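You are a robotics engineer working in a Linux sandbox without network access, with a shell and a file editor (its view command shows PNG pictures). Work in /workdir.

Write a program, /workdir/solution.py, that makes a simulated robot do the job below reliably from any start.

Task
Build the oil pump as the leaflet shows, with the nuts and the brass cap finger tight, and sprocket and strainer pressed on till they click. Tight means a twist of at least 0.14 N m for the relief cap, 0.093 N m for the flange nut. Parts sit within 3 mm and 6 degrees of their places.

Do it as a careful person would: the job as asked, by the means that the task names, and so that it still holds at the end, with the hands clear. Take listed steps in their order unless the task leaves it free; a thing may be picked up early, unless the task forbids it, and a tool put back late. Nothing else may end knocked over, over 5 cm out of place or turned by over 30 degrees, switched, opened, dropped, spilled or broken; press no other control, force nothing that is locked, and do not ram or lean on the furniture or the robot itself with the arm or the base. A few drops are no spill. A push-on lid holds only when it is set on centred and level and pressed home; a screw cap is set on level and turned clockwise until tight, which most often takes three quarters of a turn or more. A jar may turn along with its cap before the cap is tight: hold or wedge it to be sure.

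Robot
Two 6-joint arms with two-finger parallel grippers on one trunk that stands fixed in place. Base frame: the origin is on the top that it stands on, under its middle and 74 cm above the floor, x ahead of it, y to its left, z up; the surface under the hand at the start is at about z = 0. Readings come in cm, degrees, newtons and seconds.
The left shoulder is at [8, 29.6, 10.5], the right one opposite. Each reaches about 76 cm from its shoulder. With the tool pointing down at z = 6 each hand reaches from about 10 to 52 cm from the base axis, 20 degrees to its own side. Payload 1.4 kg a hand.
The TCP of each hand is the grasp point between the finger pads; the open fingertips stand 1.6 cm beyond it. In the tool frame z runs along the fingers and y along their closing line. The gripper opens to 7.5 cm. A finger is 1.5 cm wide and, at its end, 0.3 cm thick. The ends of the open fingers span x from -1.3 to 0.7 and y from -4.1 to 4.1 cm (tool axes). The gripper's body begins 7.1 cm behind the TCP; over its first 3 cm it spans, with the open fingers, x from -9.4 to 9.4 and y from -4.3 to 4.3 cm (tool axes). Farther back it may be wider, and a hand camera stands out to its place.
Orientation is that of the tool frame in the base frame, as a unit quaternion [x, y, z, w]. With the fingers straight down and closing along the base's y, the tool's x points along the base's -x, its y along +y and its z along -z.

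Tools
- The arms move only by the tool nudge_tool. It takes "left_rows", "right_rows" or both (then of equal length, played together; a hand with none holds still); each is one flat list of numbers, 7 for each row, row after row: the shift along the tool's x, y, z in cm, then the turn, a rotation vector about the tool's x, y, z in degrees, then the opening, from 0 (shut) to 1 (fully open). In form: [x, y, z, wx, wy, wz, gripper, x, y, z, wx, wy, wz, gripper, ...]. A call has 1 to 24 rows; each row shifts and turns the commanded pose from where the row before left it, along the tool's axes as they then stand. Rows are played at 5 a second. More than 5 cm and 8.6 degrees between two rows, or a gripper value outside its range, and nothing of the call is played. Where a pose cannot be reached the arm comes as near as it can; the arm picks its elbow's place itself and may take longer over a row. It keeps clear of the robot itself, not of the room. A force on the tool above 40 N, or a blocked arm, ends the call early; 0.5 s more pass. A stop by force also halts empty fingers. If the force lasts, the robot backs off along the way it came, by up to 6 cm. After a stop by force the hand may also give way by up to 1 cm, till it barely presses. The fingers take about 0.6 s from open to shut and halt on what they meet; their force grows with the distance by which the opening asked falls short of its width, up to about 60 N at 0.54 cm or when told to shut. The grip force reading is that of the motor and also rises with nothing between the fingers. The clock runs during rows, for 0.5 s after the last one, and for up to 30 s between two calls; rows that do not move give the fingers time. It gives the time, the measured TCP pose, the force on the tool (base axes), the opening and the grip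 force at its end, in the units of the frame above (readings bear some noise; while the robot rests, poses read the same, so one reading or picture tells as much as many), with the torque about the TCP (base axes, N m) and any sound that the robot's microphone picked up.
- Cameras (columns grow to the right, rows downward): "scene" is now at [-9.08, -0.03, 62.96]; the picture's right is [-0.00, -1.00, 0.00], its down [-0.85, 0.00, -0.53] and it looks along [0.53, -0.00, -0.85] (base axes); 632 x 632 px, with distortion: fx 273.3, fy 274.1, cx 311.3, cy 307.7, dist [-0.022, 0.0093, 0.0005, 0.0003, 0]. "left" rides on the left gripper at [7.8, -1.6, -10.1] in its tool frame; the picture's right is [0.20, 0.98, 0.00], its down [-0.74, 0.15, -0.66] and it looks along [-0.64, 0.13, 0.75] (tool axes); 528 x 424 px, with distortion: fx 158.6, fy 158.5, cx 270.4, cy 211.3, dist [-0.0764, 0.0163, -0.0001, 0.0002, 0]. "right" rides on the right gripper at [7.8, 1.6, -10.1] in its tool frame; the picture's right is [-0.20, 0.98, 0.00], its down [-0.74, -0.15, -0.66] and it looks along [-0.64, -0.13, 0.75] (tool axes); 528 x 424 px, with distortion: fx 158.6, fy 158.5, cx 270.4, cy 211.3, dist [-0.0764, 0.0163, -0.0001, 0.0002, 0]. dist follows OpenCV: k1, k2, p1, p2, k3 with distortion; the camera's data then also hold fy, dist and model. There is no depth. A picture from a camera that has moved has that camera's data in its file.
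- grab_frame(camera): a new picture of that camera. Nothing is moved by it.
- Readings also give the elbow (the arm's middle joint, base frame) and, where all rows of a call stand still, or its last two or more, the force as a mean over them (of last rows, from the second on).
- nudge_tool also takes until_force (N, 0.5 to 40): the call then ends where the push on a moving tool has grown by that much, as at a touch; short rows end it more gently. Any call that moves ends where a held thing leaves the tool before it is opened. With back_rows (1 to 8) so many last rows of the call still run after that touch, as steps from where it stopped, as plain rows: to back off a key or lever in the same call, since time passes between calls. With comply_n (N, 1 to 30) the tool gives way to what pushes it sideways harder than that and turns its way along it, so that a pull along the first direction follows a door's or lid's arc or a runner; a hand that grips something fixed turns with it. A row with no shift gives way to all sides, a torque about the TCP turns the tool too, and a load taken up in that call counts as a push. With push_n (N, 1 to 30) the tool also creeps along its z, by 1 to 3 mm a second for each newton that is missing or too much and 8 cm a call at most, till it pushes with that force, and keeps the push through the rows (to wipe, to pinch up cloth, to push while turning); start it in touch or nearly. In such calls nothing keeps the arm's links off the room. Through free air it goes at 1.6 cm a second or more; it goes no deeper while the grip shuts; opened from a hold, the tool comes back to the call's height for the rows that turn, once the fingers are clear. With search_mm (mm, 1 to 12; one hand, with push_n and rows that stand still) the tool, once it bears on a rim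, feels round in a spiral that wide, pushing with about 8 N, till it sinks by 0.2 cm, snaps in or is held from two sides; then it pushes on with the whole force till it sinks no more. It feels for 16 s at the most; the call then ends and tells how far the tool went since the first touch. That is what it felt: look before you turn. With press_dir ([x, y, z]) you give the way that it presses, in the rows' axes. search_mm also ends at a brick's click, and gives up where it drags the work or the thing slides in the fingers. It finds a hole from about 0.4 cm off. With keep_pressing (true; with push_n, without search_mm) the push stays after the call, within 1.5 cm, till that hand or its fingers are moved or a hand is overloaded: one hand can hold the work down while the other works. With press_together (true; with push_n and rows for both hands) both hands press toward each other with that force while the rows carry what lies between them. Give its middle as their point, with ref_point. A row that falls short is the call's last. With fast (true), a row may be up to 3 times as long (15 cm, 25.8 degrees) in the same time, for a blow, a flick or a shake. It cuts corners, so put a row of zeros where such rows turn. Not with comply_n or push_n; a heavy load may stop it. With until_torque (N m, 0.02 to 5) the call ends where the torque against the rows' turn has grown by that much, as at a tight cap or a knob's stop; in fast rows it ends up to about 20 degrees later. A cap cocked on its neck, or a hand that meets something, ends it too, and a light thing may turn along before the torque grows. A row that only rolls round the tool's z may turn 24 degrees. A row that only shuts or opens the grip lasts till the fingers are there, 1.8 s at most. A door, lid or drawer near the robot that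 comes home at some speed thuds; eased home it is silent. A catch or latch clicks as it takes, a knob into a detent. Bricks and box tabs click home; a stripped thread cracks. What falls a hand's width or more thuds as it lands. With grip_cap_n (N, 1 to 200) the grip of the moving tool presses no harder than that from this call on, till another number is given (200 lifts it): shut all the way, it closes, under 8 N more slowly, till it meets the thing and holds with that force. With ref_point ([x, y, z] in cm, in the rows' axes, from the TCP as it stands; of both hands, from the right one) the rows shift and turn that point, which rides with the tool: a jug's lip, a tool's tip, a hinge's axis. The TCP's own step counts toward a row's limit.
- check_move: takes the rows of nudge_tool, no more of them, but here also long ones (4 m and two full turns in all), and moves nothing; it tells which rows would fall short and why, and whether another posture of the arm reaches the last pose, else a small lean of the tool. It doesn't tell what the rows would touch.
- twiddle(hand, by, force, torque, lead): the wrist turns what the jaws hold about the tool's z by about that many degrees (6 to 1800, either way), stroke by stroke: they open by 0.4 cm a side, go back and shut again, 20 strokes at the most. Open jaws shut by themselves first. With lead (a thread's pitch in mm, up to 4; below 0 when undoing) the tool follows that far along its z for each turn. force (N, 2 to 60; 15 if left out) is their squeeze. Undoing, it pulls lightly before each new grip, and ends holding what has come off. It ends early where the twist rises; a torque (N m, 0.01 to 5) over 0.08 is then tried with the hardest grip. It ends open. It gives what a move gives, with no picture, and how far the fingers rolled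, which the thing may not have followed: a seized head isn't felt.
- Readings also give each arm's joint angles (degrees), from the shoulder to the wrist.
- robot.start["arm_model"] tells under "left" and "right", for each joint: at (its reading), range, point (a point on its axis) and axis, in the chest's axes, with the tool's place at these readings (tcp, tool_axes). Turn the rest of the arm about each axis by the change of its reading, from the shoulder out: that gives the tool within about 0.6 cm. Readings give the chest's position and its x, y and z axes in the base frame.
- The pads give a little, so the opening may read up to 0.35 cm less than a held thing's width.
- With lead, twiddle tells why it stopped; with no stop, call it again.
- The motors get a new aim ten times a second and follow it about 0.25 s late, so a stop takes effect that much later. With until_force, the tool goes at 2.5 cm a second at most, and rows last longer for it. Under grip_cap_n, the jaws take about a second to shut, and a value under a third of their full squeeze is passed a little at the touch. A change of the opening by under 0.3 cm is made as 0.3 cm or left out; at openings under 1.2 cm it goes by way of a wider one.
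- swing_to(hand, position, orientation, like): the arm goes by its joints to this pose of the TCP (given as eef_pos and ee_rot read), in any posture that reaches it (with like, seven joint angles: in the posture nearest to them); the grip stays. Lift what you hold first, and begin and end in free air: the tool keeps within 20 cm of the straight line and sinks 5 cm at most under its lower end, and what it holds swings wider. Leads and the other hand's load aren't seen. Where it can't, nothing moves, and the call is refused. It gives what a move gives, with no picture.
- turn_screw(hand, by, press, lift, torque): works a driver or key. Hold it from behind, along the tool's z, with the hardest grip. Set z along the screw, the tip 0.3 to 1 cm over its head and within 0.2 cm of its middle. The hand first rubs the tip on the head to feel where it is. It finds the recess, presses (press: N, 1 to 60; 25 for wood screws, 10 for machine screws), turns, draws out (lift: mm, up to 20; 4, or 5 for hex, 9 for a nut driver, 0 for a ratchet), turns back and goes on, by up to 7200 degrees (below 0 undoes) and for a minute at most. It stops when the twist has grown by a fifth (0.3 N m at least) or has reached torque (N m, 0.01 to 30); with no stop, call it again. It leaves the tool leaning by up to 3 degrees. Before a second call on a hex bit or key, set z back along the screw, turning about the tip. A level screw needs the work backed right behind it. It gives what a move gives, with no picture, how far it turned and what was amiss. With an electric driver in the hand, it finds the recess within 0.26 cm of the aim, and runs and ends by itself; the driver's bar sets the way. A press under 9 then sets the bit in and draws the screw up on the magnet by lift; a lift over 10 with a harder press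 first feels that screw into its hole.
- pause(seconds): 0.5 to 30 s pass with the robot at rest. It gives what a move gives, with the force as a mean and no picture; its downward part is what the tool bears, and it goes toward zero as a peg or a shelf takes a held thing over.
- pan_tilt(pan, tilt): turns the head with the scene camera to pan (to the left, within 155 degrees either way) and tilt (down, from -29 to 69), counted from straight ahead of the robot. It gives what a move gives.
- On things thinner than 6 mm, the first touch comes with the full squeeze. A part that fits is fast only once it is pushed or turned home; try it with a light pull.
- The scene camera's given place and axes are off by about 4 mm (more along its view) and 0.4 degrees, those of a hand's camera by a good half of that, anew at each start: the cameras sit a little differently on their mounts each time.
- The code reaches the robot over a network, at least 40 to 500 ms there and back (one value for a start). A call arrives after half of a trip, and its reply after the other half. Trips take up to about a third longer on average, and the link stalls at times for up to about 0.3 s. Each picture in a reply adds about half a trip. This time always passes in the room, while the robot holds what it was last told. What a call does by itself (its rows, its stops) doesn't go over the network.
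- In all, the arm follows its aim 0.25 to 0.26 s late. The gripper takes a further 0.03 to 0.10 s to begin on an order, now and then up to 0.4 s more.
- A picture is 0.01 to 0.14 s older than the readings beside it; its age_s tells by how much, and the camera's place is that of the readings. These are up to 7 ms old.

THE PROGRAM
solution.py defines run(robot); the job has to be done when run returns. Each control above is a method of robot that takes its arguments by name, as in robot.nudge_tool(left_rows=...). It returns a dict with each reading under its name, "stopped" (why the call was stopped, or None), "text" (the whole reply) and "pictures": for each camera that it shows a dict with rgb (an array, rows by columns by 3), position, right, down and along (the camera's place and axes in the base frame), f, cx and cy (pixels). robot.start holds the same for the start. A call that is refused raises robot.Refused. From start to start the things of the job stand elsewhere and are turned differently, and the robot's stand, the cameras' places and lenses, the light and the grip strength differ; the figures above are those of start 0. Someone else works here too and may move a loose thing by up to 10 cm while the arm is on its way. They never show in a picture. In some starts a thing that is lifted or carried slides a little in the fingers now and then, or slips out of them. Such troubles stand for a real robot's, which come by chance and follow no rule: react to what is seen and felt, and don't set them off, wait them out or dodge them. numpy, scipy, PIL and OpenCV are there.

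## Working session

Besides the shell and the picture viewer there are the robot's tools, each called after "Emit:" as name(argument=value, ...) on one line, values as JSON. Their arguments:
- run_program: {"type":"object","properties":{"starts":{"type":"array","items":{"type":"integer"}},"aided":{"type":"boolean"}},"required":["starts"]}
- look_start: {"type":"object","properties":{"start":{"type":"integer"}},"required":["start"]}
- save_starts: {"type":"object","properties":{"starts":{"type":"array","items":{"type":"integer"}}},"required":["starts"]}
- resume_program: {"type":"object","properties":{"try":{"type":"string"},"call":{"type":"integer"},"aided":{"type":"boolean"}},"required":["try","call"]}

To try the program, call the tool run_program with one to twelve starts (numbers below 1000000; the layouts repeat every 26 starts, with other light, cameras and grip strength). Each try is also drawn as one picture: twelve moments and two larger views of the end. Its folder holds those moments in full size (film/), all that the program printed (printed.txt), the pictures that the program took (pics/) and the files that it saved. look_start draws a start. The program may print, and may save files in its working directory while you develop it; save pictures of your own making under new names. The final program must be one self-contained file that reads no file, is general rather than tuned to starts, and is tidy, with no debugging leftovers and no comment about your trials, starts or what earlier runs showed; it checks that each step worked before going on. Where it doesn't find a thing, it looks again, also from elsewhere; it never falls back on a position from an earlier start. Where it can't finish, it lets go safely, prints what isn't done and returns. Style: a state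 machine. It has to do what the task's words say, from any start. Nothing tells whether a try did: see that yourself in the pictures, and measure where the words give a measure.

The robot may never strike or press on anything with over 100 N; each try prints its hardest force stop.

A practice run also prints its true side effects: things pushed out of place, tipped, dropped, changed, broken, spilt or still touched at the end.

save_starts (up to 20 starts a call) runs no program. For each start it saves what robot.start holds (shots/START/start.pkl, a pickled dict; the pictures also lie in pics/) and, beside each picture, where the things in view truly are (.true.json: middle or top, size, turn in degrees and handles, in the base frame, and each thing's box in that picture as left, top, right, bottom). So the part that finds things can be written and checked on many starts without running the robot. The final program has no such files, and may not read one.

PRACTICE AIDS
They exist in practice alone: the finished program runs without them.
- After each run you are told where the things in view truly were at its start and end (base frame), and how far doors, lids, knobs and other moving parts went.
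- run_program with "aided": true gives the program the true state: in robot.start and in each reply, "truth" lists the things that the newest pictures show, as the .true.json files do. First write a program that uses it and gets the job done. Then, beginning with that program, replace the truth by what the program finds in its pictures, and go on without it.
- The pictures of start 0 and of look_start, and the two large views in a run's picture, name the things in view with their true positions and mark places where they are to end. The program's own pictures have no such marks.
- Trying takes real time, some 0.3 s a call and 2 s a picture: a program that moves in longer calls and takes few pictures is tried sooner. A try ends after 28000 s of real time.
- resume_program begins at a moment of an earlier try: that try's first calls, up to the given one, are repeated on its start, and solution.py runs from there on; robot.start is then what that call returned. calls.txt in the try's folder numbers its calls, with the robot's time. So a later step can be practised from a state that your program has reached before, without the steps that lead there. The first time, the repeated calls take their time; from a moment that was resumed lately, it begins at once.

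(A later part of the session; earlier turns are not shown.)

```bash
cd /workdir; cat src/p4_view.py src/p5_find.py
```

```text
# ---------------------------------------------------------------------------
# Pictures, and fitting shapes to the edges in them
# ---------------------------------------------------------------------------

EDGE_CONTRAST = 5.0
DIRECTIONS = 12


class View:
    """A picture with its camera; pose takes the camera's frame to the base frame."""

    def __init__(self, picture):
        self.rgb = np.asarray(picture["rgb"])
        self.image = cv2.GaussianBlur(self.rgb.astype(np.float32), (0, 0), 0.6)
        self.image *= np.clip(150 / np.percentile(self.image[:len(self.image) * 3 // 5], 70), 0.8, 1.8)
        self.focal = np.array([picture["f"], picture.get("fy", picture["f"])])
        self.centre = np.array([picture["cx"], picture["cy"]]) - 0.5
        self.lens = np.array(picture.get("dist", np.zeros(5)), float)
        axes = np.column_stack([picture["right"], picture["down"], picture["along"]])
        self.pose = shift(picture["position"])
        self.pose[:3, :3] = Rotation.from_matrix(axes).as_matrix()
        self.usable = np.zeros(self.rgb.shape[:2], np.uint8)
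        self.usable[3:-3, 3:-3] = 1

    @property
    def eye(self):
        return self.pose[:3, 3]

    def project(self, points):
        local = (np.asarray(points, float) - self.eye) @ self.pose[:3, :3]
        depth = np.maximum(local[..., 2], 1e-3)
        x, y = (np.clip(local[..., k] / depth, -4, 4) for k in (0, 1))
        k1, k2, p1, p2, k3 = self.lens
        r2 = x * x + y * y
        gain = 1 + r2 * (k1 + r2 * (k2 + r2 * k3))
        bent = np.stack([x * gain + 2 * p1 * x * y + p2 * (r2 + 2 * x * x),
                         y * gain + p1 * (r2 + 2 * y * y) + 2 * p2 * x * y], -1)
        return bent * self.focal + self.centre

    def rays(self, pixels):
        flat = ((np.asarray(pixels, float) - self.centre) / self.focal).reshape(-1, 1, 2)
        flat = cv2.undistortPointsIter(flat, np.eye(3), self.lens, None, None, (cv2.TERM_CRITERIA_COUNT, 30, 0))
        return unit(np.c_[flat[:, 0], np.ones(len(flat))]) @ self.pose[:3, :3].T

    def on_level(self, pixels, height):
        rays = self.rays(pixels)
        return self.eye + rays * ((height - self.eye[2]) / np.minimum(rays[:, 2:], -1e-3))

    def sample(self, pixels, image=None, smooth=cv2.INTER_LINEAR):
        """Values of an image at pixels, which are given as an array of two dimensions or three."""
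        image = self.image if image is None else image
        grid = np.asarray(pixels, np.float32)
        if grid.size == 0:
            return np.zeros(grid.shape[:-1] + image.shape[2:], image.dtype)
        values = cv2.remap(image, grid.reshape(len(grid), -1, 2), None, smooth)
        return values.reshape(grid.shape[:-1] + image.shape[2:])

    def shows(self, pixels):
        return self.sample(pixels, self.usable, cv2.INTER_NEAREST) > 0

    @cached_property
    def colours(self):
        """How much greyer (less green), warmer (red against blue) and lighter each pixel is than the bench."""
        red, green, blue = np.moveaxis(np.log(self.image + 6), -1, 0)
        colours = np.stack([(red + blue) / 2 - green, red - blue, green], -1)
        bench = (np.abs(colours[..., 0] + 0.14) < 0.06) & (np.abs(colours[..., 1]) < 0.35) & (green > 4.2)
        return colours - (np.median(colours[bench], 0) if bench.sum() > 2000 else np.float32((-0.13, 0, 4.9)))

    @cached_property
    def foreground(self):
        """For each pixel the colour of the part that it may show, or -1 for the bare bench."""
        soft = cv2.GaussianBlur(np.log(self.image + 25), (0, 0), 0.7)
        slope = np.hypot(*(contrast(cv2.Scharr(soft, -1, *order, scale=1 / 32)) for order in ((1, 0), (0, 1))))
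        edges = slope > 0.022 + 3 * np.percentile(slope[self.usable > 0], 25)
        greyer, warmer, lighter = np.moveaxis(cv2.GaussianBlur(self.colours, (0, 0), 1), -1, 0)
        marked = ~grown(~grown(edges, 2), 3) | (np.abs(greyer) > 0.065) | (np.abs(warmer) > 0.3) | (lighter < -1.1)
        holes, _ = ndimage.label(~marked)
        marked |= np.bincount(holes.ravel())[holes] < 150
        colour = np.where(warmer < 0.4, GREY, np.where(greyer > 0.3 * warmer, RED, BRASS))
        return np.where(marked, colour, -1)

    def polygons(self, solid, pose):
        """Convex polygons, in whole pixels, that together cover a solid."""
        points = apply(pose, np.vstack(solid.pieces))
        ahead = unit(points - self.eye) @ self.pose[:3, 2] > 0.3
        pixels = np.round(self.project(points)).astype(np.int32)
        piece = np.repeat(np.arange(len(solid.pieces)), [len(piece) for piece in solid.pieces])
        return [cv2.convexHull(pixels[ahead & (piece == number)]) for number in np.unique(piece[ahead])]

    def covered_by(self, shapes):
        mask = np.zeros_like(self.usable)
        for solid, pose in shapes:
            for polygon in self.polygons(solid, pose):
                cv2.fillConvexPoly(mask, polygon, 1)
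        return mask > 0

    def leave_out(self, centres, radii):
        """Marks the pixels that some balls cover as not usable."""
        for centre, radius in zip(centres, radii):
            if (centre - self.eye) @ self.pose[:3, 2] > radius:
                rim = apply(shift(centre) @ turn(turn_between(UP, unit(centre - self.eye))),
                            np.c_[circle(1.1 * radius, corners=12), np.zeros(12)])
                cv2.fillConvexPoly(self.usable, cv2.convexHull(self.project(rim).clip(-9999, 9999).astype(np.int32)), 0)

    @cached_property
    def edge_distances(self):
        """For each of the directions, every pixel's distance from an edge whose normal points that way."""
        soft = cv2.GaussianBlur(self.image, (0, 0), 0.6)
        dx, dy = (cv2.Scharr(soft, -1, *order, scale=1 / 32) for order in ((1, 0), (0, 1)))
        xx, yy = contrast(dx) ** 2, contrast(dy) ** 2
        angle = np.arctan2(contrast(dx + dy) ** 2 - xx - yy, xx - yy) / 2
        size = np.sqrt(xx + yy) * 100
        edges = cv2.Canny((size * np.cos(angle)).astype(np.int16), (size * np.sin(angle)).astype(np.int16),
                          70 * EDGE_CONTRAST, 130 * EDGE_CONTRAST, L2gradient=True) > 0
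        sector = angle / np.pi * DIRECTIONS
        maps = [edges & (np.abs(wrap(sector - k, DIRECTIONS)) < 1.2) for k in range(DIRECTIONS)]
        maps = np.stack([cv2.distanceTransform((~m).astype(np.uint8), cv2.DIST_L2, 3) for m in maps])
        return np.minimum(maps, 100)


class Outline:
    """The edges of a solid as one view should show them."""

    def __init__(self, view, solid, pose, others=()):
        index = solid.edges_seen_from(apply(inverse(pose), view.eye))
        self.whole = len(index)
        index = index[view.shows(view.project(apply(pose, solid.points[index])))]
        for other, other_pose in others:
            back = inverse(other_pose)
            index = index[~other.hides(apply(back @ pose, solid.points[index]), apply(back, view.eye))]
        self.view, self.index = view, index
        self.points, self.along, self.dark_on_left = solid.points[index], solid.along[index], solid.dark_on_left[index]

    def place(self, pose):
        """The points in the base frame, their pixels, and the edges' directions and normals there."""
        points = apply(pose, self.points)
        pixels = self.view.project(points)
        along = unit(self.view.project(points + 0.02 * self.along @ pose[:3, :3].T) - pixels)
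        return points, pixels, along, along[:, ::-1] * (1, -1)

    def measure(self, pose, reach):
        """Looks across each edge for the picture's edge.

        Gives the points, the pixels that each moves across its edge per cm, the way
        to the edge in pixels, and a weight that is zero where there is none.
        """
        points, pixels, along, normals = self.place(pose)
        offsets = np.arange(-reach - 1.5, reach + 1.51, 0.5)
        lines = pixels[:, None] + offsets[:, None] * normals[:, None]
        profile = sum(self.view.sample(lines + side * along[:, None], smooth=cv2.INTER_CUBIC)
                      for side in (-0.8, 0, 0.8)) / 3
        change = profile[:, 2:] - profile[:, :-2]
        slope = contrast(change) * self.view.shows(lines[:, 1:-1])
        before, here, after = slope[:, :-2], slope[:, 1:-1], slope[:, 2:]
        strength = here ** 2 / (here ** 2 + EDGE_CONTRAST ** 2)
        peaks = (here > before) & (here >= after) & (before > 0) & (after > 0)
        peaks[self.dark_on_left] &= change[self.dark_on_left, 1:-1].sum(-1) < 0
        merit = peaks * strength * here ** 0.3 * np.exp(-0.7 * (offsets[2:-2] / reach) ** 2)
        best = np.arange(len(points)), merit.argmax(1)
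        bend = np.minimum(before[best] - 2 * here[best] + after[best], -1e-6)
        way = offsets[2:-2][best[1]] + 0.25 * np.clip((before[best] - after[best]) / bend, -1, 1)
        gain = np.stack([np.sum((self.view.project(points + step) - pixels) * normals, 1) / 0.01
                         for step in np.eye(3) * 0.01], 1)
        return points, gain, way, strength[best] * peaks[best]


def contrast(change):
    """The size of a colour difference, with hue counted more than brightness."""
    grey = change.mean(-1)
    return np.sqrt(grey ** 2 + 2.0 * np.sum((change - grey[..., None]) ** 2, -1))


def grown(mask, pixels):
    return cv2.dilate(mask.astype(np.uint8), np.ones((2 * pixels + 1,) * 2, np.uint8)) > 0


def covariance(doubt):
    return np.asarray(doubt, float) if np.ndim(doubt) == 2 else np.diag(np.square(doubt))


@dataclass
class Fit:
    pose: np.ndarray
    support: float
    count: int
    doubt: np.ndarray


def fit(solid, pose, views, doubt, pivot=None, others=(), reaches=(4, 3, 2, 1.5, 1.5), expected=None):
    """Moves a solid (or one for each view) till its edges lie on those of the views.

    doubt tells how far it may be off the expected pose: along the axes of pivot in cm,
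    then about them in degrees, or as a covariance. support is the share of its edges found.
    """
    shapes = solid if isinstance(solid, list) else [solid] * len(views)
    expected = pose if expected is None else expected
    pivot = shift(expected[:3, 3]) if pivot is None else pivot
    back = inverse(pivot)
    stiffness = np.linalg.inv(covariance(doubt))
    information, support, count = stiffness, 0.0, 0
    for round_, reach in enumerate(reaches):
        if round_ % 2 == 0:
            outlines = [Outline(view, shape, pose, others) for view, shape in zip(views, shapes)]
            outlines = [outline for outline in outlines if len(outline.points) > 3]
        if not outlines:
            return Fit(pose, 0.0, 0, covariance(doubt))
        measured = [outline.measure(pose, reach) for outline in outlines]
        points, gain, way, weight = (np.concatenate(column) for column in zip(*measured))
        gain = gain @ pivot[:3, :3]
        slopes = np.c_[gain, np.radians(np.cross(apply(back, points), gain))]
        strayed = straying(pivot, pose @ inverse(expected) @ pivot)
        step = np.zeros(6)
        for scale in np.array([1.0, 0.6, 0.4, 0.3, 0.3]) * reach:
            trust = weight / (1 + ((way - slopes @ step) / scale) ** 2) ** 2 / max(1.0, reach / 2) ** 2
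            information = slopes.T @ (slopes * trust[:, None]) + stiffness
            step = np.linalg.solve(information, slopes.T @ (trust * way) - stiffness @ strayed)
        pose = pivot @ shift(step[:3]) @ turn(step[3:]) @ back @ pose
        support, count = float(np.mean(weight * np.exp(-((way - slopes @ step) / 0.9) ** 2))), len(way)
    return Fit(pose, support, count, np.linalg.inv(information))


def search(solid, pose, view, doubt, pivot=None, others=(), tries=3000, keep=4):
    """The few distinct poses, within about twice the doubt, whose edges lie nearest to those of the view."""
    outline = Outline(view, solid, pose, others)
    if len(outline.points) < 4:
        return [pose]
    random = np.random.default_rng(0)
    pivot = shift(pose[:3, 3]) if pivot is None else pivot
    local = inverse(pivot) @ pose
    some = random.permutation(len(outline.points))[:120]
    ends = apply(local, np.r_[outline.points[some], outline.points[some] + 0.05 * outline.along[some]])
    limit = np.array(view.usable.shape[::-1]) - 1

    def distances(steps):
        turns = pivot[:3, :3] @ Rotation.from_rotvec(steps[:, 3:], degrees=True).as_matrix()
        placed = ends @ turns.transpose(0, 2, 1) + apply(pivot, steps[:, :3])[:, None]
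        pixels, ahead = np.split(view.project(placed), 2, axis=1)
        along = ahead - pixels
        sector = np.round(np.arctan2(-along[..., 0], along[..., 1]) / np.pi * DIRECTIONS).astype(int)
        cell = np.clip(np.round(pixels).astype(int), 0, limit)
        return pixels, view.edge_distances[sector % DIRECTIONS, cell[..., 1], cell[..., 0]]

    scale = np.linalg.cholesky(covariance(doubt)).T
    steps = random.normal(size=(tries, 6)) @ scale
    pixels, gaps = distances(steps)
    scatter = float(np.median(np.linalg.norm(pixels - pixels.mean(0), axis=-1)))
    for share, survivors in ((0.3, 30), (0.15, 16), (0.07, 8), (0.0, keep)):
        tolerance = max(1.2, share * scatter)
        merit = np.mean(1 / (1 + (gaps / tolerance) ** 2), 1)
        best = []
        while len(best) < survivors and merit.max() > 0:
            best.append(merit.argmax())
            merit[np.abs(pixels[:, :12] - pixels[best[-1], :12]).mean((1, 2)) < max(1.0, tolerance / 3)] = 0
        steps = steps[best]
        if share:
            brood = np.repeat(steps, tries // 3 // len(steps), 0)
            steps = np.r_[steps, brood + random.normal(size=brood.shape) @ scale * share]
            pixels, gaps = distances(steps)
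    return [pivot @ shift(step[:3]) @ turn(step[3:]) @ local for step in steps]
# ---------------------------------------------------------------------------
# Finding things in pictures
# ---------------------------------------------------------------------------

CHANCE_SUPPORT = 0.3
DBG = []


def patches(mask, least):
    """The outlines, in pixels, of the connected patches of a mask."""
    outlines, _ = cv2.findContours(mask.astype(np.uint8), cv2.RETR_LIST, cv2.CHAIN_APPROX_NONE)
    return [outline[:, 0] for outline in outlines if -cv2.contourArea(outline, oriented=True) > least]


def best_fit(solid, poses, view, doubt, pivot=None, others=(), tries=3000):
    """The best fit of a solid near any of some poses."""
    fits = [fit(solid, start, [view], doubt, pivot, others, expected=pose)
            for pose in poses for start in search(solid, pose, view, doubt, pivot, others, tries, 1 + tries // 1000)]
    return max(fits, key=lambda found: found.support, default=None)


def find_body(view):
    """The pump body's pose, starting from its blue plate, which may show in two pieces."""
    pieces = [view.on_level(outline, PLATE_TOP)[:, :2].astype(np.float32)
              for outline in patches(view.colours[..., 1] < -0.5, 30)]
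    plates = []
    for pair in itertools.combinations_with_replacement([p for p in pieces if np.abs(p).max() < 90], 2):
        middle, sides, angle = cv2.minAreaRect(np.vstack(pair))
        plate = shift(*middle, 0) @ turn_z(angle + 90 * (sides[0] < sides[1]))
        plates.append((length(np.subtract((max(sides), min(sides)), PLATE_SIZE)), plate))
    poses = [plate @ turn_z(angle) @ shift(-PLATE_MIDDLE[0], -PLATE_MIDDLE[1], 0)
             for misfit, plate in sorted(plates, key=lambda entry: entry[0])[:2] if misfit < 4 for angle in (0, 180)]
    found = best_fit(BODY, poses, view, (0.8, 0.8, 0.01, 0.01, 0.01, 4))
    return found.pose if found and found.support > 0.5 else None


def find_leaflet(view, body):
    """The pose of the leaflet: a light sheet somewhere behind the pump, with darker things all round it."""
    greyer, _, lighter = np.moveaxis(view.colours, -1, 0)
    votes = cv2.blur(np.where((greyer > 0.05) & (lighter > -0.1), 1, -1).astype(np.float32) * view.usable, (5, 5))
    foot, head = (ring[:2] for ring in LEAFLET_SHEET.rings())
    across, up = (share[:, None] for share in combinations(*[np.r_[-0.06, np.linspace(0.04, 0.96, 14), 1.06]] * 2))
    points = foot[0] + across * (foot[1] - foot[0]) + up * (head[0] - foot[0])
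    weights = np.where(np.maximum(np.abs(across - 0.5), np.abs(up - 0.5)) < 0.5, 1, -2)
    x, y, heading = combinations(np.arange(-20, 21, 1.5), np.arange(6, 30, 1.5), np.arange(-20, 21, 4))
    poses = body @ shift(x, y, 0) @ turn_z(heading)
    best = np.argmax(view.sample(view.project(apply(poses, points)), votes) @ weights)
    found = best_fit(LEAFLET, [poses[best]], view, (1.0, 1.0, 0.6, 0.4, 0.4, 3), others=[(BODY, body)])
    foot = view.on_level([view.project(found.pose[:3, 3])], 0)[0]
    return shift(foot) @ turn_z(bearing(found.pose[:3, 0])) if found.support > 0.65 else None


def resting_pivot(solid, pose):
    """A level frame in the middle of a part; if the part lies, x runs along it."""
    return shift(apply(pose, solid.middle)) @ turn_z(bearing(pose[:3, 2]))


def resting_doubt(kind, pose, place, heading):
    if 20 < tilt_of(pose) < 160:
        return covariance((place, place, 0.12, 3, 4, heading))
    return covariance((place, place, 0.06, 0.3, 0.3, heading if kind.period else 0.1))


def landed(view, pixel, kind, pose, shapes):
    """A resting pose, moved along the line of sight through a pixel onto whatever is there."""
    middle = apply(pose, kind.solid.middle)
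    feet = view.on_level([pixel], np.arange(7.0, -0.01, -0.1)[:, None] + middle[2]) - middle[2] * UP
    borne = np.any([solid.contains(apply(inverse(place), feet - 0.06 * UP)) for solid, place in shapes], 0)
    return shift(feet[np.argmax(borne | (feet[:, 2] < 0.05))] - middle * (1, 1, 0)) @ pose


def match_silhouette(view, solid, pose, votes, corner):
    """The greatest sum of votes under a solid's silhouette, and the shift in pixels that gives it."""
    polygons = view.polygons(solid, pose) or [np.zeros((1, 1, 2), np.int32)]
    left, top, wide, high = cv2.boundingRect(np.vstack(polygons))
    if max(wide, high) > len(votes):
        return 0.0, np.zeros(2)
    template = np.zeros((high, wide), np.float32)
    for polygon in polygons:
        cv2.fillConvexPoly(template, polygon - (left, top), 1)
    skip = np.maximum((len(votes) - np.array([wide, high])) // 2 - len(votes) // 6, 0)
    sums = cv2.matchTemplate(votes[skip[1]:len(votes) - skip[1], skip[0]:len(votes) - skip[0]], template, cv2.TM_CCORR)
    _, best, _, place = cv2.minMaxLoc(sums)
    return best, corner + skip + place - (left, top)


def guesses(view, blob, unseen, kinds, shapes):
    """Kinds and poses whose silhouette is like a blob of pixels, each with how like it is beside the best."""
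    left, top, wide, high = cv2.boundingRect(blob.astype(np.uint8))
    centre, size = np.array([left + wide // 2, top + high // 2]), max(wide, high) * 3 // 2 + 6
    found = []
    for kind in kinds:
        own = blob & (view.foreground == kind.colour)
        if np.sum(~grown(~own, 1)) < 0.1 * blob.sum():
            continue
        votes = np.where(own, 1, np.where(unseen | (view.foreground >= 0), -0.1, -1)).astype(np.float32)
        votes = cv2.getRectSubPix(votes, (2 * size + 1,) * 2, centre.astype(float))
        for poses in kind.resting_poses:
            poses = landed(view, centre, kind, poses[0], shapes) @ inverse(poses[0]) @ poses
            sums, offsets = zip(*(match_silhouette(view, kind.solid, pose, votes, centre - size) for pose in poses))
            peaks = np.flatnonzero((sums >= np.roll(sums, 1)) & (sums >= np.roll(sums, -1)))
            found += [(sums[k], kind, landed(view, centre + offsets[k], kind, poses[k], shapes))
                      for k in sorted(peaks, key=lambda k: -sums[k])[:4 if kind.period == 360 else 2]]
    best = max((guess[0] for guess in found), default=0)
    return [(score / best, kind, pose) for score, kind, pose in found if score > 0.7 * best > 0]


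def identify(views, blob, unseen, kinds, shapes):
    """The part that best explains a blob in the first view and the edges there in all of them, or None."""
    options = [(0.0, None)]
    for likeness, kind, pose in guesses(views[0], blob, unseen, kinds, shapes):
        solid, pivot = kind.solid, resting_pivot(kind.solid, pose)
        first = best_fit(solid, [pose], views[0], resting_doubt(kind, pose, 0.15 + solid.radius / 20, 8), pivot, shapes, 1000)
        fits = [first] + [best_fit(solid, [first.pose], view, resting_doubt(kind, pose, 0.2, 2), pivot, shapes, 300)
                          for view in views[1:] if first.support > 0.3]
        count = sum(found.count for found in fits)
        support = sum(found.support * found.count for found in fits) / (count + 1)
        merit = likeness ** 2 * (support - CHANCE_SUPPORT) * count * solid.spacing
        DBG.append((kind.name, round(float(tilt_of(pose))), round(likeness, 2), [round(f.support, 2) for f in fits], count, round(merit, 1)))
        options.append((merit * (1.0 if round(tilt_of(pose)) == kind.tilts[0] else 0.9),
                        Thing(solid, first.pose, kind, support)))
    return max(options, key=lambda option: option[0])[1]


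def hidden_by(view, shapes, margin):
    """The pixels that cannot be used, or that show known shapes or come within a margin of them."""
    nudges = shift(*circle(margin, corners=4).T, 0)
    return grown(view.covered_by([(solid, nudge @ pose) for solid, pose in shapes for nudge in nudges])
                 | (view.usable == 0), 2)


def blobs(view, unseen):
    """Yields the blobs that stand out from the bench and have the size of parts, each with its place."""
    mask = grown(~grown(unseen | (view.foreground < 0), 1), 1)
    _, labels, stats, centres = cv2.connectedComponentsWithStats(mask.astype(np.uint8))
    for label in 1 + np.argsort(-stats[1:, cv2.CC_STAT_AREA]):
        place = view.on_level([centres[label]], 1.2)[0]
        distance, depth = length(place - view.eye), (place - view.eye) @ view.pose[:3, 2]
        if 1.2 < stats[label, cv2.CC_STAT_AREA] * depth ** 3 / distance / np.prod(view.focal) < 250:
            yield labels == label, place


def find_parts(views, place, radius, kinds, shapes):
    """The parts that lie within a radius of a place, apart from the known shapes."""
    parts, shapes = [], list(shapes)
    unseen = hidden_by(views[0], shapes, 0.35)
    for _ in range(8):
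        blob = next((blob for blob, spot in blobs(views[0], unseen) if length((spot - place)[:2]) < radius), None)
        if blob is None:
            break
        DBG.append(None)
        part = identify(views, blob, unseen, kinds, shapes)
        if part and part.support > CHANCE_SUPPORT + 0.08:
            parts.append(part)
            shapes.append((part.solid, part.pose))
            blob = grown(views[0].covered_by(shapes[-1:]), 4)
        unseen |= blob
    return parts
```

```bash
cd /workdir; cat src/p6_arm.py src/p7_bench.py
```

```text
# ---------------------------------------------------------------------------
# An arm. Its readings come from its motors, so it learns how far the hand lies
# off them from the pictures that its camera takes of the pump body.
# ---------------------------------------------------------------------------

class Setback(Exception):
    """A step did not work out."""


class NoWay(Setback):
    """An arm cannot get to where it should go."""


class Tightened(Setback):
    """A turning hand was stopped by the twist that it met."""


ROW_SHIFT, ROW_TURN, ROWS_IN_CALL = 4.0, 8.0, 24
HAND_MIDDLE = (-4.4, 0.0, -11.0)
SAG = np.array([0, 0.011, 0, 0.038, 0.06, 0])
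SLACK = np.array([0.12, 0, 0, 0, 0.03, 0.065])
JOINT_STIFFNESS = np.radians([80, 80, 80, 10, 10, 10])
# The errors: of the six joints' zeros, of the root's place and tilt, and of the hand in the present posture.
ZEROS, ROOT, POSTURE = slice(0, 6), slice(6, 11), slice(11, 17)
ERROR_MEAN = np.r_[np.zeros(6), 0, 0, -0.35, 0, -0.8, np.zeros(6)]
ERROR_SPREAD = np.r_[1.2, 0.6, 0.9, 2.0, 1.8, 2.6, 1.0, 0.6, 0.2, 0.25, 0.3, 0.05, 0.05, 0.05, 0.2, 0.2, 0.2]


class Arm:
    def __init__(self, robot, readings, name):
        self.robot, self.readings, self.name, self.side = robot, readings, name, SIDE[name]
        self.mount = camera_mount(self.side)
        self.errors, self.doubt = ERROR_MEAN.copy(), covariance(ERROR_SPREAD)
        self.slack = np.zeros(6)
        self.aim = self.joints
        self.opening = FULL_OPENING
        self.load = None
        self.heard_click = False
        self.knows_aim = True

    @property
    def joints(self):
        tool = shift(self.readings[self.name + "_eef_pos"])
        tool[:3, :3] = Rotation.from_quat(self.readings[self.name + "_ee_rot"]).as_matrix()
        solved = joints_for(self.side, tool)
        read = np.delete(self.readings[self.name + "_joint angles"], 2)
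        return solved if np.abs(solved - read).max() < 3 else read

    @property
    def width(self):
        return self.readings[self.name + "_grip_width"]

    @property
    def pose(self):
        return self.pose_at(self.joints + self.slack)

    @property
    def goal(self):
        return self.pose_at(self.aim + self.slack)

    @property
    def load_pose(self):
        return self.pose @ self.load.pose

    @property
    def is_parked(self):
        return length(self.aim - PARKED) < 1

    def _frames(self, errors):
        root = errors[ROOT]
        return (shift(root[:3]) @ turn_about(arm_root(self.side), (*root[3:], 0)),
                shift(errors[POSTURE][:3]) @ turn(errors[POSTURE][3:]))

    def _sag(self, joints):
        return -SAG * joint_motions(self.side, joints, HAND_MIDDLE)[..., 2]

    def pose_at(self, joints, errors=None):
        """Where the tool truly is at these motor angles."""
        errors = self.errors if errors is None else errors
        root, hand = self._frames(errors)
        return root @ link_frames(self.side, joints + errors[ZEROS] + self._sag(joints))[6] @ hand

    def joints_at(self, pose):
        """The motor angles that truly bring the tool to a pose, or to each of many."""
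        root, hand = self._frames(self.errors)
        joints = joints_for(self.side, inverse(root) @ pose @ inverse(hand)) - self.errors[ZEROS]
        return joints - self._sag(joints)

    def balls_at(self, joints, opening, load=None):
        carried = np.zeros((0, 4)) if load is None else load.balls()
        centres, radii = arm_balls(self.side, joints + self.errors[ZEROS] + self._sag(joints), opening, carried)
        return apply(self._frames(self.errors)[0], centres), radii

    def follow(self, waypoints, pace=ROW_SHIFT, **options):
        """Moves through motor angles, by at most pace cm a row."""
        path = [self.aim]
        for waypoint in np.clip(waypoints, JOINT_LEAST, JOINT_MOST):
            if np.isnan(waypoint).any():
                raise Setback(f"the {self.name} arm is too short")
            poses = link_frames(self.side, np.linspace(path[-1], waypoint, 9))[6]
            steps = inverse(poses[:-1]) @ poses[1:]
            size = max(np.linalg.norm(steps[:, :3, 3], axis=1).max() / pace,
                       np.linalg.norm(turn_of(steps), axis=1).max() / (ROW_TURN * (3 if "fast" in options else 1)))
            path.extend(np.linspace(path[-1], waypoint, int(8 * size) + 2)[1:])
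        for first in range(0, len(path) - 1, ROWS_IN_CALL):
            self._play(np.array(path[first:first + ROWS_IN_CALL + 1]), options)

    def _play(self, path, options):
        poses = link_frames(self.side, path)[6]
        steps = inverse(poses[:-1]) @ poses[1:]
        rows = np.c_[steps[:, :3, 3], turn_of(steps), np.full(len(steps), self.opening / FULL_OPENING)]
        before = self.joints
        reply = self.robot.nudge_tool(**{self.name + "_rows": rows.ravel().tolist()}, **options)
        self.readings.update(reply)
        after = self.joints
        passed = np.where(np.abs(path[1:] - path[-1]) > 0.6, path[1:], after)
        for change in np.diff(np.vstack([before, passed, after]), axis=0):
            self.slack = np.clip(self.slack - change, -SLACK, SLACK)
        self._forget_posture(np.abs(after - before).sum())
        self.heard_click |= any(sound in str(reply.get("heard")) for sound in ("snap", "click"))
        fell_short = "out of reach" in reply["text"]
        self.knows_aim &= not fell_short
        self.aim = after if reply["stopped"] or fell_short else path[-1]
        if "torque grew" in str(reply["stopped"]):
            raise Tightened
        if reply["stopped"] or fell_short:
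            raise Setback(f"the {self.name} arm: {reply['stopped'] or 'a move fell short'}")

    def renew_aim(self):
        """Gives the motors a known aim again after a move that fell short."""
        tool = link_frames(self.side, self.aim)[6]
        self.knows_aim = True
        self.readings.update(self.robot.swing_to(
            hand=self.name, position=tool[:3, 3].tolist(), orientation=Rotation.from_matrix(tool[:3, :3]).as_quat().tolist(),
            like=list(self.readings[self.name + "_joint angles"])))

    def _forget_posture(self, travel):
        kept = np.ones(len(self.errors))
        kept[POSTURE] = math.exp(-0.1 - travel / 60)
        self.errors = self.errors * kept
        self.doubt = self.doubt * np.outer(kept, kept) + covariance(ERROR_SPREAD * np.sqrt(1 - kept ** 2))

    def move(self, *poses, pace=ROW_SHIFT, **options):
        """Moves the tool's goal through poses along straight lines."""
        line = [self.goal]
        for pose in poses:
            start, step = line[-1], difference(line[-1], pose)
            number = int(max(length(step[:3]) / pace, length(step[3:]) / (3 * ROW_TURN)) * 1.03) + 1
            line += [moved(start, step * (k + 1) / number) for k in range(number)]
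        self.follow(self.joints_at(np.array(line[1:])) - self.slack, pace, **options)

    def settle(self, pose, within=0.05, tries=5, point=(0, 0, 0)):
        """Corrects for the joints' friction till a point of the tool is where the pose puts it."""
        for _ in range(tries):
            miss = apply(pose, point) - apply(self.pose, point)
            if length(miss * (1, 1, 0.5)) < within and length(difference(self.pose, pose)[3:]) < 1.0:
                return
            wanted = self.joints_at(pose)
            needed = wanted - self.joints - self.slack
            wanted += np.where(np.abs(needed) > 0.04, np.sign(needed) * SLACK, -self.slack)
            lag = self.aim - self.joints
            self.follow([wanted + np.clip(np.where((lag * needed < 0) & (np.abs(needed) > 0.1), 0, lag), -2, 2)])

    def bear_down(self, point, force):
        """Aims the motors so that a point of the tool, which rests on something, presses straight down."""
        joints = self.joints
        torques = -force * joint_motions(self.side, joints, point)[:, 2] / 100
        self.follow([joints + torques / JOINT_STIFFNESS], 0.6)

    def relax(self):
        self.follow([self.joints])

    def set_opening(self, opening, **options):
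        self.opening = float(np.clip(opening, 0, FULL_OPENING))
        self.follow([self.aim], **options)

    def _picture(self):
        view = View(self.robot.grab_frame(camera=self.name)["pictures"][self.name])
        view.pose = self.mount
        view.usable[int(view.centre[1] + 0.3 * view.focal[1]):] = 0
        return view

    def look(self):
        """A picture from the hand's camera, with the hand's own parts left out."""
        view = self._picture()
        for layer, _ in fingers(round(self.width, 1)).layers:
            corners = np.vstack(layer.rings())
            if layer.low == FINGER[0][0]:
                corners = np.r_[corners, corners - (0, 0, 1.7)]
            cv2.fillConvexPoly(view.usable, cv2.convexHull(np.round(view.project(corners)).astype(np.int32)), 0)
        view.usable = cv2.erode(view.usable, np.ones((3, 3), np.uint8))
        view.pose = self.pose @ self.mount
        return view

    def find_camera(self):
        """Finds how the camera sits on the hand from pictures of the fingers."""
        views, shapes = [], []
        for opening in (FULL_OPENING, 1.2, 3.4):
            self.set_opening(opening)
            views.append(self._picture())
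            shapes.append(fingers(round(self.width, 2)))
        found = fit(shapes, np.eye(4), views, (0.17, 0.17, 0.17, 0.12, 0.12, 0.12), shift(views[0].eye),
                    reaches=(6, 5, 3, 2, 1.5, 1.5))
        if found.support > 0.4:
            self.mount = inverse(found.pose) @ self.mount

    def _slopes(self, frame):
        """How a thing would seem to stray, along and about a frame's axes, with each of the errors."""
        joints, tool = self.joints + self.slack, self.pose
        return np.column_stack([straying(frame, tool @ inverse(self.pose_at(joints, self.errors + 0.01 * nudge)) @ frame)
                                for nudge in np.eye(len(self.errors))]) / 0.01

    def doubt_about(self, frame):
        """The covariance with which a thing in a frame may seem to stray, for all that the arm knows."""
        slopes = self._slopes(frame)
        return slopes @ self.doubt @ slopes.T

    def take_bearings(self, view, body, others=()):
        """Learns from where the pump body shows in a fresh view, and corrects the view's pose."""
        tool, slopes = self.pose, self._slopes(body)
        doubt = slopes @ self.doubt @ slopes.T
        found = fit(BODY, body, [view], doubt, body, others)
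        if found.support < 0.62 or np.trace(doubt[:3, :3]) > 0.1:
            found = max(found, best_fit(BODY, [body], view, doubt, body, others), key=lambda one: one.support)
        if found.support < 0.5 or found.count < 80:
            return False
        gain = self.doubt @ slopes.T @ np.linalg.inv(doubt)
        self.errors = self.errors + gain @ straying(body, found.pose)
        self.doubt = self.doubt - gain @ (doubt - found.doubt) @ gain.T
        self.errors += gain @ (straying(body, found.pose) - straying(body, tool @ inverse(self.pose) @ body))
        view.pose = self.pose @ self.mount
        return True
# ---------------------------------------------------------------------------
# The bench: what stands on it, and ways for the arms between those things
# ---------------------------------------------------------------------------

ROOM_ON_THE_WAY = 1.5
CRUISING_HEIGHT = 6.0
WORKPLACE = np.array([56.0, 35.0])


class Bench:
    def __init__(self, arms):
        self.arms = arms
        self.body = None
        self.feet = [Thing(ARM_FOOT, shift(arm_root(arm.side) * (1, 1, 0))) for arm in arms]
        self.fixed = [Thing(POLE_FOOT, np.eye(4))]
        self.bounds = [Thing(POLE, np.eye(4))]
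        self.loose = []

    def shapes(self, *but):
        return [thing.shape for thing in self.fixed + self.loose if thing not in but]

    def in_workplace(self, points):
        return np.all(np.abs(apply(inverse(self.body.pose), points)[..., :2]) < WORKPLACE, -1)

    def room_at(self, points, *but):
        """How far some points are from the nearest thing."""
        return np.min([thing.solid.distance(apply(inverse(thing.pose), points))
                       for thing in self.fixed + self.loose + self.feet if thing not in but], 0)

    def clearance(self, arm, joints, opening, load=None, ignore=()):
        """How near the arm comes to anything at each of some sets of motor angles, up to a few cm."""
        centres, radii = arm.balls_at(np.atleast_2d(joints), opening, load)
        radii = np.broadcast_to(radii, centres.shape[:-1])
        gaps = np.minimum(centres[..., 2] - radii, 3.0)
        upper_arm = unit(centres[:, 1:2] - centres[:, :1])
        from_upper_arm = np.linalg.norm(np.cross(centres - centres[:, :1], upper_arm), axis=-1) - radii - 4.5
        gaps[:, LINK_BALLS:] = np.minimum(gaps, from_upper_arm)[:, LINK_BALLS:]
        for thing in self.fixed + self.loose + self.feet + self.bounds:
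            near = np.linalg.norm(centres - thing.middle, axis=-1) - radii < thing.solid.radius + 3.0
            near[:, :UPPER_ARM_BALLS] &= thing not in self.feet
            if thing not in ignore and near.any():
                distance = thing.solid.distance(apply(inverse(thing.pose), centres[near]))
                gaps[near] = np.minimum(gaps[near], distance - radii[near])
        for other in self.arms:
            if other is not arm:
                places, sizes = other.balls_at(PARKED, FULL_OPENING)
                distance, nearest = cKDTree(places).query(centres, distance_upper_bound=14)
                gaps = np.minimum(gaps, distance - np.r_[sizes, 0][nearest] - radii - 1.5)
        return gaps.min(1)

    def route(self, arm, goal):
        """Waypoints, as motor angles, for a way to the goal that passes over the parts and clear of everything."""
        ends, opening = np.array([arm.aim, goal]), arm.width if arm.load else max(arm.width, arm.opening)
        room_at_ends = self.clearance(arm, ends, opening, arm.load)
        tools = link_frames(arm.side, ends)[6]
        centres, radii = arm.balls_at(ends, opening, arm.load)
        climbs = np.maximum(CRUISING_HEIGHT - (centres[..., 2] - radii).min(1), 0)

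        def is_clear(a, b, widening):
            path = np.linspace(a, b, int(np.abs(b - a) @ (1, 1, 1, 0.5, 0.4, 0.3) / 2.5) + 3)
            away = np.abs(path[:, None] - ends).max(-1)
            needed = np.minimum((room_at_ends - 0.15 + widening * away).min(1), ROOM_ON_THE_WAY)
            return np.all(self.clearance(arm, path, opening, arm.load) >= needed)

        def raised(end, rise, back):
            inward = unit((arm_root(arm.side) - tools[end, :3, 3]) * (1, 1, 0))
            for lean, more in itertools.product((0, 10, -10, 20, 35), (0, rise / 2)):
                pose = moved(tools[end], np.r_[rise * UP + (back + more) * inward, lean * np.cross(UP, inward)])
                if ease(joints_for(arm.side, pose)) > 0:
                    return joints_for(arm.side, pose)
            return ends[end]

        def ways():
            if length((tools[1] - tools[0])[:2, 3]) < 4:
                yield []
            for rise, back in ((0, 0), (3, 0), (7, 0), (3, 4), (12, 0), (8, 8)):
                first, last = (raised(end, climbs[end] + rise, back) for end in (0, 1))
                yield [first, last]
                for share in (0.3, 0.6, 1.0):
                    inner = [joints + share * np.r_[0, (DRAWN_IN - joints)[1:5], 0] for joints in (first, last)]
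                    yield from ([first, np.mean(inner, 0), last], [first, *inner, last])

        choices = sorted((np.array([ends[0], *way, goal]) for way in ways()),
                         key=lambda way: np.linalg.norm(np.diff(way, axis=0), axis=1).sum())
        for widening, way in itertools.product((0.1, 0.025), choices):
            if all(is_clear(a, b, widening) for a, b in zip(way, way[1:])):
                return [b for a, b in zip(way, way[1:]) if length(b - a) > 0] or [goal]
        raise NoWay(f"the {arm.name} arm has no free way")

    def park(self, *but):
        for arm in self.arms:
            if arm not in but and not arm.is_parked:
                arm.follow(self.route(arm, PARKED))

    def travel(self, arm, goal):
        """Takes the arm to a pose, with the other one parked."""
        self.park(arm)
        joints = arm.joints_at(goal)
        if not ease(joints) > -1:
            raise Setback(f"the {arm.name} arm does not reach its goal")
        arm.follow(self.route(arm, joints), 2.5 if arm.load else ROW_SHIFT)
        if not arm.knows_aim:
            arm.renew_aim()
```

```bash
cd /workdir; cat src/p8_plan.py src/p90_lookout.py
```

```text
# ---------------------------------------------------------------------------
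# Choosing a hand and a grip that serve both where a part lies and where it goes
# ---------------------------------------------------------------------------

STAND_OFF, TURNING_STAND_OFF = 3.5, 3.0
LEAST_EASE = 4.0
LOOK_AHEAD, LOOKING_HEIGHT = 14, 9.5
HANDOVER = np.array([30.0, 0.0, 0.0])


def pad_point(depth):
    return np.array([0.1 - 0.25 * depth, 0.0, 1.05 - depth])


def backed_off(tool, distance=STAND_OFF):
    return tool @ shift(0, 0, -distance)


@lru_cache(maxsize=None)
def grips(kind):
    """The tool's poses in a part's frame that grip it, with the width and the merit of each."""
    found = []
    for hold, lean, depth in itertools.product(kind.holds, np.arange(-180, 180, 7.5), (0, 0.35, 0.8, 1.3)):
        tool = turn_y(-lean) @ POINTING_DOWN @ shift(-pad_point(depth))
        tools = shift(hold.offset, 0, hold.height) @ turn_z(np.array(hold.sides)) @ tool
        balls = np.vstack([finger_balls(hold.width + 0.2), hand_balls(0, hold.width)])
        way_in = backed_off(tools[0], np.linspace(0, STAND_OFF, 8))
        if np.all(kind.solid.distance(apply(way_in, balls[:, :3])) > balls[:, 3]):
            merit = hold.merit + 1.5 * min(depth, 0.8) - abs(lean - 8) / 12
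            found += [(tool, hold.width, merit) for tool in tools]
    return tuple(np.array(column) for column in zip(*found))


def comfort(arm, *tools):
    """How well the arm takes up each of some tool poses, and further ones that go with them."""
    joints = arm.joints_at(tools[0])
    spare = ease(joints)
    for more in tools[1:]:
        able = spare > LEAST_EASE
        spare[able] = np.minimum(spare[able], ease(arm.joints_at(more[able])) + LEAST_EASE / 2)
    merit = np.minimum(spare, 15) / 8 - np.abs(joints[..., 4] - 90) / 25 - (joints[..., 5] / 80) ** 2
    return np.where(spare > LEAST_EASE, merit, -np.inf)


@dataclass
class Grasp:
    arm: Arm
    tool: np.ndarray
    width: float
    opening: float
    target: np.ndarray
    merit: float


def free_opening(bench, arm, tool, width, thing):
    """The widest useful opening with which the hand can go in to a thing or out from it, or None."""
    way = arm.joints_at(backed_off(tool, np.linspace(0, STAND_OFF, 4)))
    for spare in (1.8, 1.1, 0.6):
        if all(bench.clearance(arm, way, width + extra, ignore=[thing]).min() > 0.05 for extra in (spare, 0)):
            return min(width + spare, FULL_OPENING)
    return None


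def choose_grasp(bench, thing, targets, rise, arms, start=None):
    """The best grasp that takes a thing, or would from a start, to a target from a height of rise; or None."""
    tools, widths, merits = grips(thing.kind)
    options = []
    for arm in arms:
        picks = (thing.pose if start is None else start) @ tools
        taking = merits + comfort(arm, picks, backed_off(picks), shift(0, 0, 2) @ picks)
        for width in np.unique(widths):
            some = np.flatnonzero(np.isfinite(taking) & (widths == width) & (picks[:, 2, 2] < -0.3))
            some = some[bench.clearance(arm, arm.joints_at(picks[some]), width + 0.6, ignore=[thing]) > 0.05]
            places = targets @ tools[some, None]
            total = taking[some, None] + 1.5 * comfort(arm, places, shift(0, 0, rise) @ places, backed_off(places))
            order = np.argsort(-total, axis=None)[:np.isfinite(total).sum()]
            options += itertools.islice(
                (Grasp(arm, tools[some[g]], width, opening, targets[t], total[g, t])
                 for g, t in clear_ones(bench, arm, places, order, width + 0.6, thing)
                 for opening in [free_opening(bench, arm, picks[some[g]], width, thing)]
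                 if opening and free_opening(bench, arm, places[g, t], width, thing)), 1)
    return max(options, key=lambda grasp: grasp.merit, default=None)


def clear_ones(bench, arm, tools, order, opening, thing):
    """Yields, in the given order, the indices of those tool poses at which the arm touches nothing."""
    for first in range(0, min(len(order), 6000), 150):
        index = np.unravel_index(order[first:first + 150], tools.shape[:-2])
        clear = bench.clearance(arm, arm.joints_at(tools[index]), opening, ignore=[thing]) > 0.05
        yield from np.transpose(index)[clear]


def choose_relay(bench, thing, seats, rise, arms):
    """A grasp that lays a thing elsewhere on the bench, if possible so that a hand can take it to a seat from there."""
    tilt = float(tilt_of(thing.pose))
    spin = turn_y(-tilt) @ turn_z(-bearing(thing.pose[:3, 2])) @ shift(-thing.middle) @ thing.pose
    spots = np.column_stack(combinations(np.arange(14, 55, 8.0), np.arange(-40, 57, 8.0), [1.0]))
    spots = spots[bench.in_workplace(spots) & (bench.room_at(spots, thing) > thing.solid.radius + 3)]
    fallback = None
    for spot in sorted(spots, key=lambda spot: length(spot - HANDOVER))[:8]:
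        for rest in (rest for rest in thing.kind.tilts if rest < tilt + 10):
            poses = turn_z(np.arange(0, 360, 15)) @ turn_y(rest) @ spin
            poses = shift(*spot[:2], -apply(poses[0], thing.solid.corners)[:, 2].min()) @ poses
            for _ in range(6 if rest else 2):
                grasp = choose_grasp(bench, thing, poses, 1.0, arms)
                if grasp is None:
                    break
                if choose_grasp(bench, thing, seats, rise, bench.arms, grasp.target):
                    return grasp
                fallback = fallback or grasp
                poses = poses[np.linalg.norm(turn_of(poses @ inverse(grasp.target)), axis=1) > 20]
    return fallback


def choose_turning(bench, thing, seat):
    """A grasp for turning a part about its seat, and the headings between which the hand can turn it."""
    tools, widths, merits = grips(thing.kind)
    headings = np.arange(0, 720, 5)
    options = []
    for arm, k in itertools.product(bench.arms, np.flatnonzero((tools[:, 1, 1] > 0.99) & (tools[:, 2, 2] < -0.7))):
        places = seat @ turn_z(headings) @ tools[k]
        opening = widths[k] * 1.16 + 0.8
        free = np.isfinite(comfort(arm, places, shift(0, 0, TURNING_STAND_OFF) @ places))
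        free[free] = bench.clearance(arm, arm.joints_at(places[free]), opening, ignore=[thing]) > 0.2
        for run, in ndimage.find_objects(ndimage.label(free)[0]):
            least, most = headings[run][[0, -1]]
            merit = merits[k] + min(most - least, 195) / 30 - (180 - tilt_of(tools[k])) / 10 - arm.is_parked / 2
            if most - least >= 70:
                options.append((Grasp(arm, tools[k], widths[k], opening, seat, merit), least, most))
    if not options:
        raise Setback(f"no hand has room to turn the {thing.kind.name}")
    return max(options, key=lambda option: option[0].merit)


def viewpoints(bench, point, arms, used=()):
    """Yields arms and tool poses, the best first, whose camera sees a point from other sides than the used eyes."""
    distances, turns, pitches = combinations((20, 23, 30, 40), np.arange(-75, 76, 15), np.arange(-15, 56, 5))
    probes = np.r_[np.c_[circle(2.0, *point[:2], corners=4), np.full(4, point[2])], [point + 3 * UP]]
    screens = [thing for thing in bench.fixed + bench.loose + bench.feet if 4 < length(thing.middle - point) < 35]
    options = []
    for arm in arms:
        headings = bearing(point - arm_root(arm.side)) + turns
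        cameras = shift(point) @ turn_z(headings) @ turn_y(-pitches - LOOK_AHEAD) @ shift(0, 0, distances)
        tools = cameras @ turn_y(LOOK_AHEAD) @ POINTING_DOWN @ shift(-arm.mount[:3, 3])
        merits = comfort(arm, tools) - np.abs(turns) / 30 - np.abs(pitches - 18) / 10 - distances / 3 - arm.is_parked
        for eye in used:
            merits -= np.maximum(45 - np.abs(wrap(headings - bearing(point - eye))), 0) / 8
        some = np.flatnonzero(np.isfinite(merits) & (tools[:, 2, 3] > LOOKING_HEIGHT))
        some = some[bench.clearance(arm, arm.joints_at(tools[some]), FULL_OPENING) > ROOM_ON_THE_WAY]
        for k in some[np.argsort(-merits[some])[:60]]:
            sight = probes + np.linspace(0.02, 0.7, 24)[:, None, None] * (cameras[k, :3, 3] - probes)
            hidden = sum(thing.solid.contains(apply(inverse(thing.pose), sight)).any(0) for thing in screens)
            options.append((merits[k] - 6 * np.mean(hidden > 0), arm, tools[k]))
    for _, arm, tool in sorted(options, key=lambda option: -option[0]):
        yield arm, tool
# ---------------------------------------------------------------------------
# Looking: from the head for leads, then from a hand to tell what lies there
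# ---------------------------------------------------------------------------

HEAD_TILT = 54
INSPECTED_RADIUS = 5.0
RACKS = ((LARGE_RACK, shift(-26.06, 4.06, 0)), (SMALL_RACK, shift(26.0, 4.3, 0)))


class Lookout:
    def __init__(self, robot, bench):
        self.robot, self.bench = robot, bench
        self.leads, self.visited = [], []

    def overview(self, pan):
        self.robot.pan_tilt(pan=pan, tilt=HEAD_TILT)
        view = View(self.robot.grab_frame(camera="scene")["pictures"]["scene"])
        for arm in self.bench.arms:
            view.leave_out(*arm.balls_at(arm.joints, FULL_OPENING))
        return view

    def find_fixtures(self):
        """Finds the pump body, the racks that flank it and the leaflet, with the arms swung aside if need be."""
        bench = self.bench
        for swing, pan in itertools.product((0, -35, 30), (20, -20, 55)):
            for arm in bench.arms:
                arm.follow([PARKED + (swing, 0, 0, 0, 0, 0)])
            body = find_body(self.overview(pan))
            view = self.overview(pan if body is None else bearing(body[:3, 3]))
            body = find_body(view)
            leaflet = None if body is None else find_leaflet(view, body)
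            if leaflet is not None:
                bench.body = Thing(BODY, body)
                bench.fixed += [bench.body, Thing(LEAFLET, leaflet), *(Thing(rack, body @ pose) for rack, pose in RACKS)]
                bench.bounds.append(Thing(BACK_WALL, body))
                return
        raise Setback("the pump body and the leaflet are not to be seen")

    def look(self, arm, bearings_within=28.0):
        """A view from a hand, which takes its bearings from the pump body if that is near."""
        view, body = arm.look(), self.bench.body
        if length(view.eye - body.middle) < bearings_within:
            carried = [(arm.load.solid, arm.load_pose)] if arm.load else []
            arm.take_bearings(view, body.pose, self.bench.shapes(body) + carried)
        return view

    def face(self, point, arms, used=()):
        """Brings a hand's camera before a point; gives its arm, or None if no arm gets there."""
        for arm, tool in itertools.islice(viewpoints(self.bench, point, arms, used), 0, 12, 4):
            arm.opening = FULL_OPENING
            try:
                self.bench.travel(arm, tool)
                return arm
            except NoWay:
                continue
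        return None

    def walk_round_body(self, arm):
        """Lets an arm take its bearings from three sides."""
        eyes = []
        while len(eyes) < 3 and self.face(self.bench.body.middle, [arm], eyes):
            eyes.append(self.look(arm, np.inf).eye)

    def fixtures(self):
        return [thing.shape for thing in self.bench.fixed + self.bench.feet]

    def note_leads(self, view, reach):
        """Notes the places of blobs that no known thing explains; gives the mask of what is hidden."""
        unseen = hidden_by(view, self.fixtures(), 0.6) | hidden_by(view, [thing.shape for thing in self.bench.loose], 1.2)
        self.leads += [place for _, place in blobs(view, unseen)
                       if self.bench.in_workplace(place) and length(place - view.eye) < reach]
        return unseen

    def inspect(self, place, arms):
        """Finds out anew, from two sides, what lies at a place. Gives the arm that looked, and the parts."""
        bench, parts = self.bench, []
        self.visited.append(place)
        arm = self.face(place, arms)
        if arm is None:
            return None, parts
        views = [self.look(arm)]
        self.refit_racks(views[0], place)
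        if any(length((spot - place)[:2]) < INSPECTED_RADIUS
               for _, spot in blobs(views[0], hidden_by(views[0], self.fixtures(), 0.35))):
            if self.face(place, [arm], [views[0].eye]):
                views.append(self.look(arm))
            parts = find_parts(views, place, INSPECTED_RADIUS, KINDS, self.fixtures())
        bench.loose = parts + [thing for thing in bench.loose
                               if length((thing.middle - place)[:2]) > INSPECTED_RADIUS - 2
                               and all(length(thing.middle - part.middle) > 2.2 for part in parts)]
        self.note_leads(views[0], 35)
        return arm, parts

    def refit_racks(self, view, place):
        for thing in self.bench.fixed:
            if thing.solid in (LARGE_RACK, SMALL_RACK) and length(thing.middle - place) < thing.solid.radius + 8:
                found = best_fit(thing.solid, [thing.pose], view, (0.5, 0.5, 0.02, 0.02, 0.02, 0.7),
                                 others=self.bench.shapes(thing), tries=1000)
                if found.support > 0.5 and found.count > 60:
                    thing.pose = found.pose

    def missing(self, kinds):
        """Those of the kinds, some of which may be listed more than once, that are not known to lie about."""
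        return Counter(kinds) - Counter(thing.kind for thing in self.bench.loose)

    def search(self, kinds):
        """Follows up all leads, and then looks over the whole workplace, till parts of these kinds are known."""
        bench = self.bench
        bench.park()
        self.leads, self.visited = [], []
        view = self.overview(bearing(bench.body.middle))
        unseen = self.note_leads(view, np.inf)
        sweep = apply(bench.body.pose, np.column_stack(combinations(np.arange(-48, 49, 16), (-26, -12, 2, 16), [1.2])))
        hidden = view.sample(view.project(sweep), cv2.blur(unseen.astype(np.float32), (41, 41)))
        sweep = list(sweep[np.argsort(-hidden)])
        sweep[10:10] = [thing.middle for thing in sorted(bench.loose, key=lambda thing: thing.support)]
        while self.missing(kinds) and sweep:
            self.leads = [lead for lead in self.leads
                          if all(length((lead - place)[:2]) > 2.5 for place in self.visited)
                          and all(length((lead - thing.middle)[:2]) > max(2.0, thing.solid.radius * 0.7)
                                  for thing in bench.loose)]
            last = self.visited[-1] if self.visited else bench.body.middle
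            self.inspect(min(self.leads, key=lambda lead: length(lead - last)) if self.leads else sweep.pop(0), bench.arms)
```

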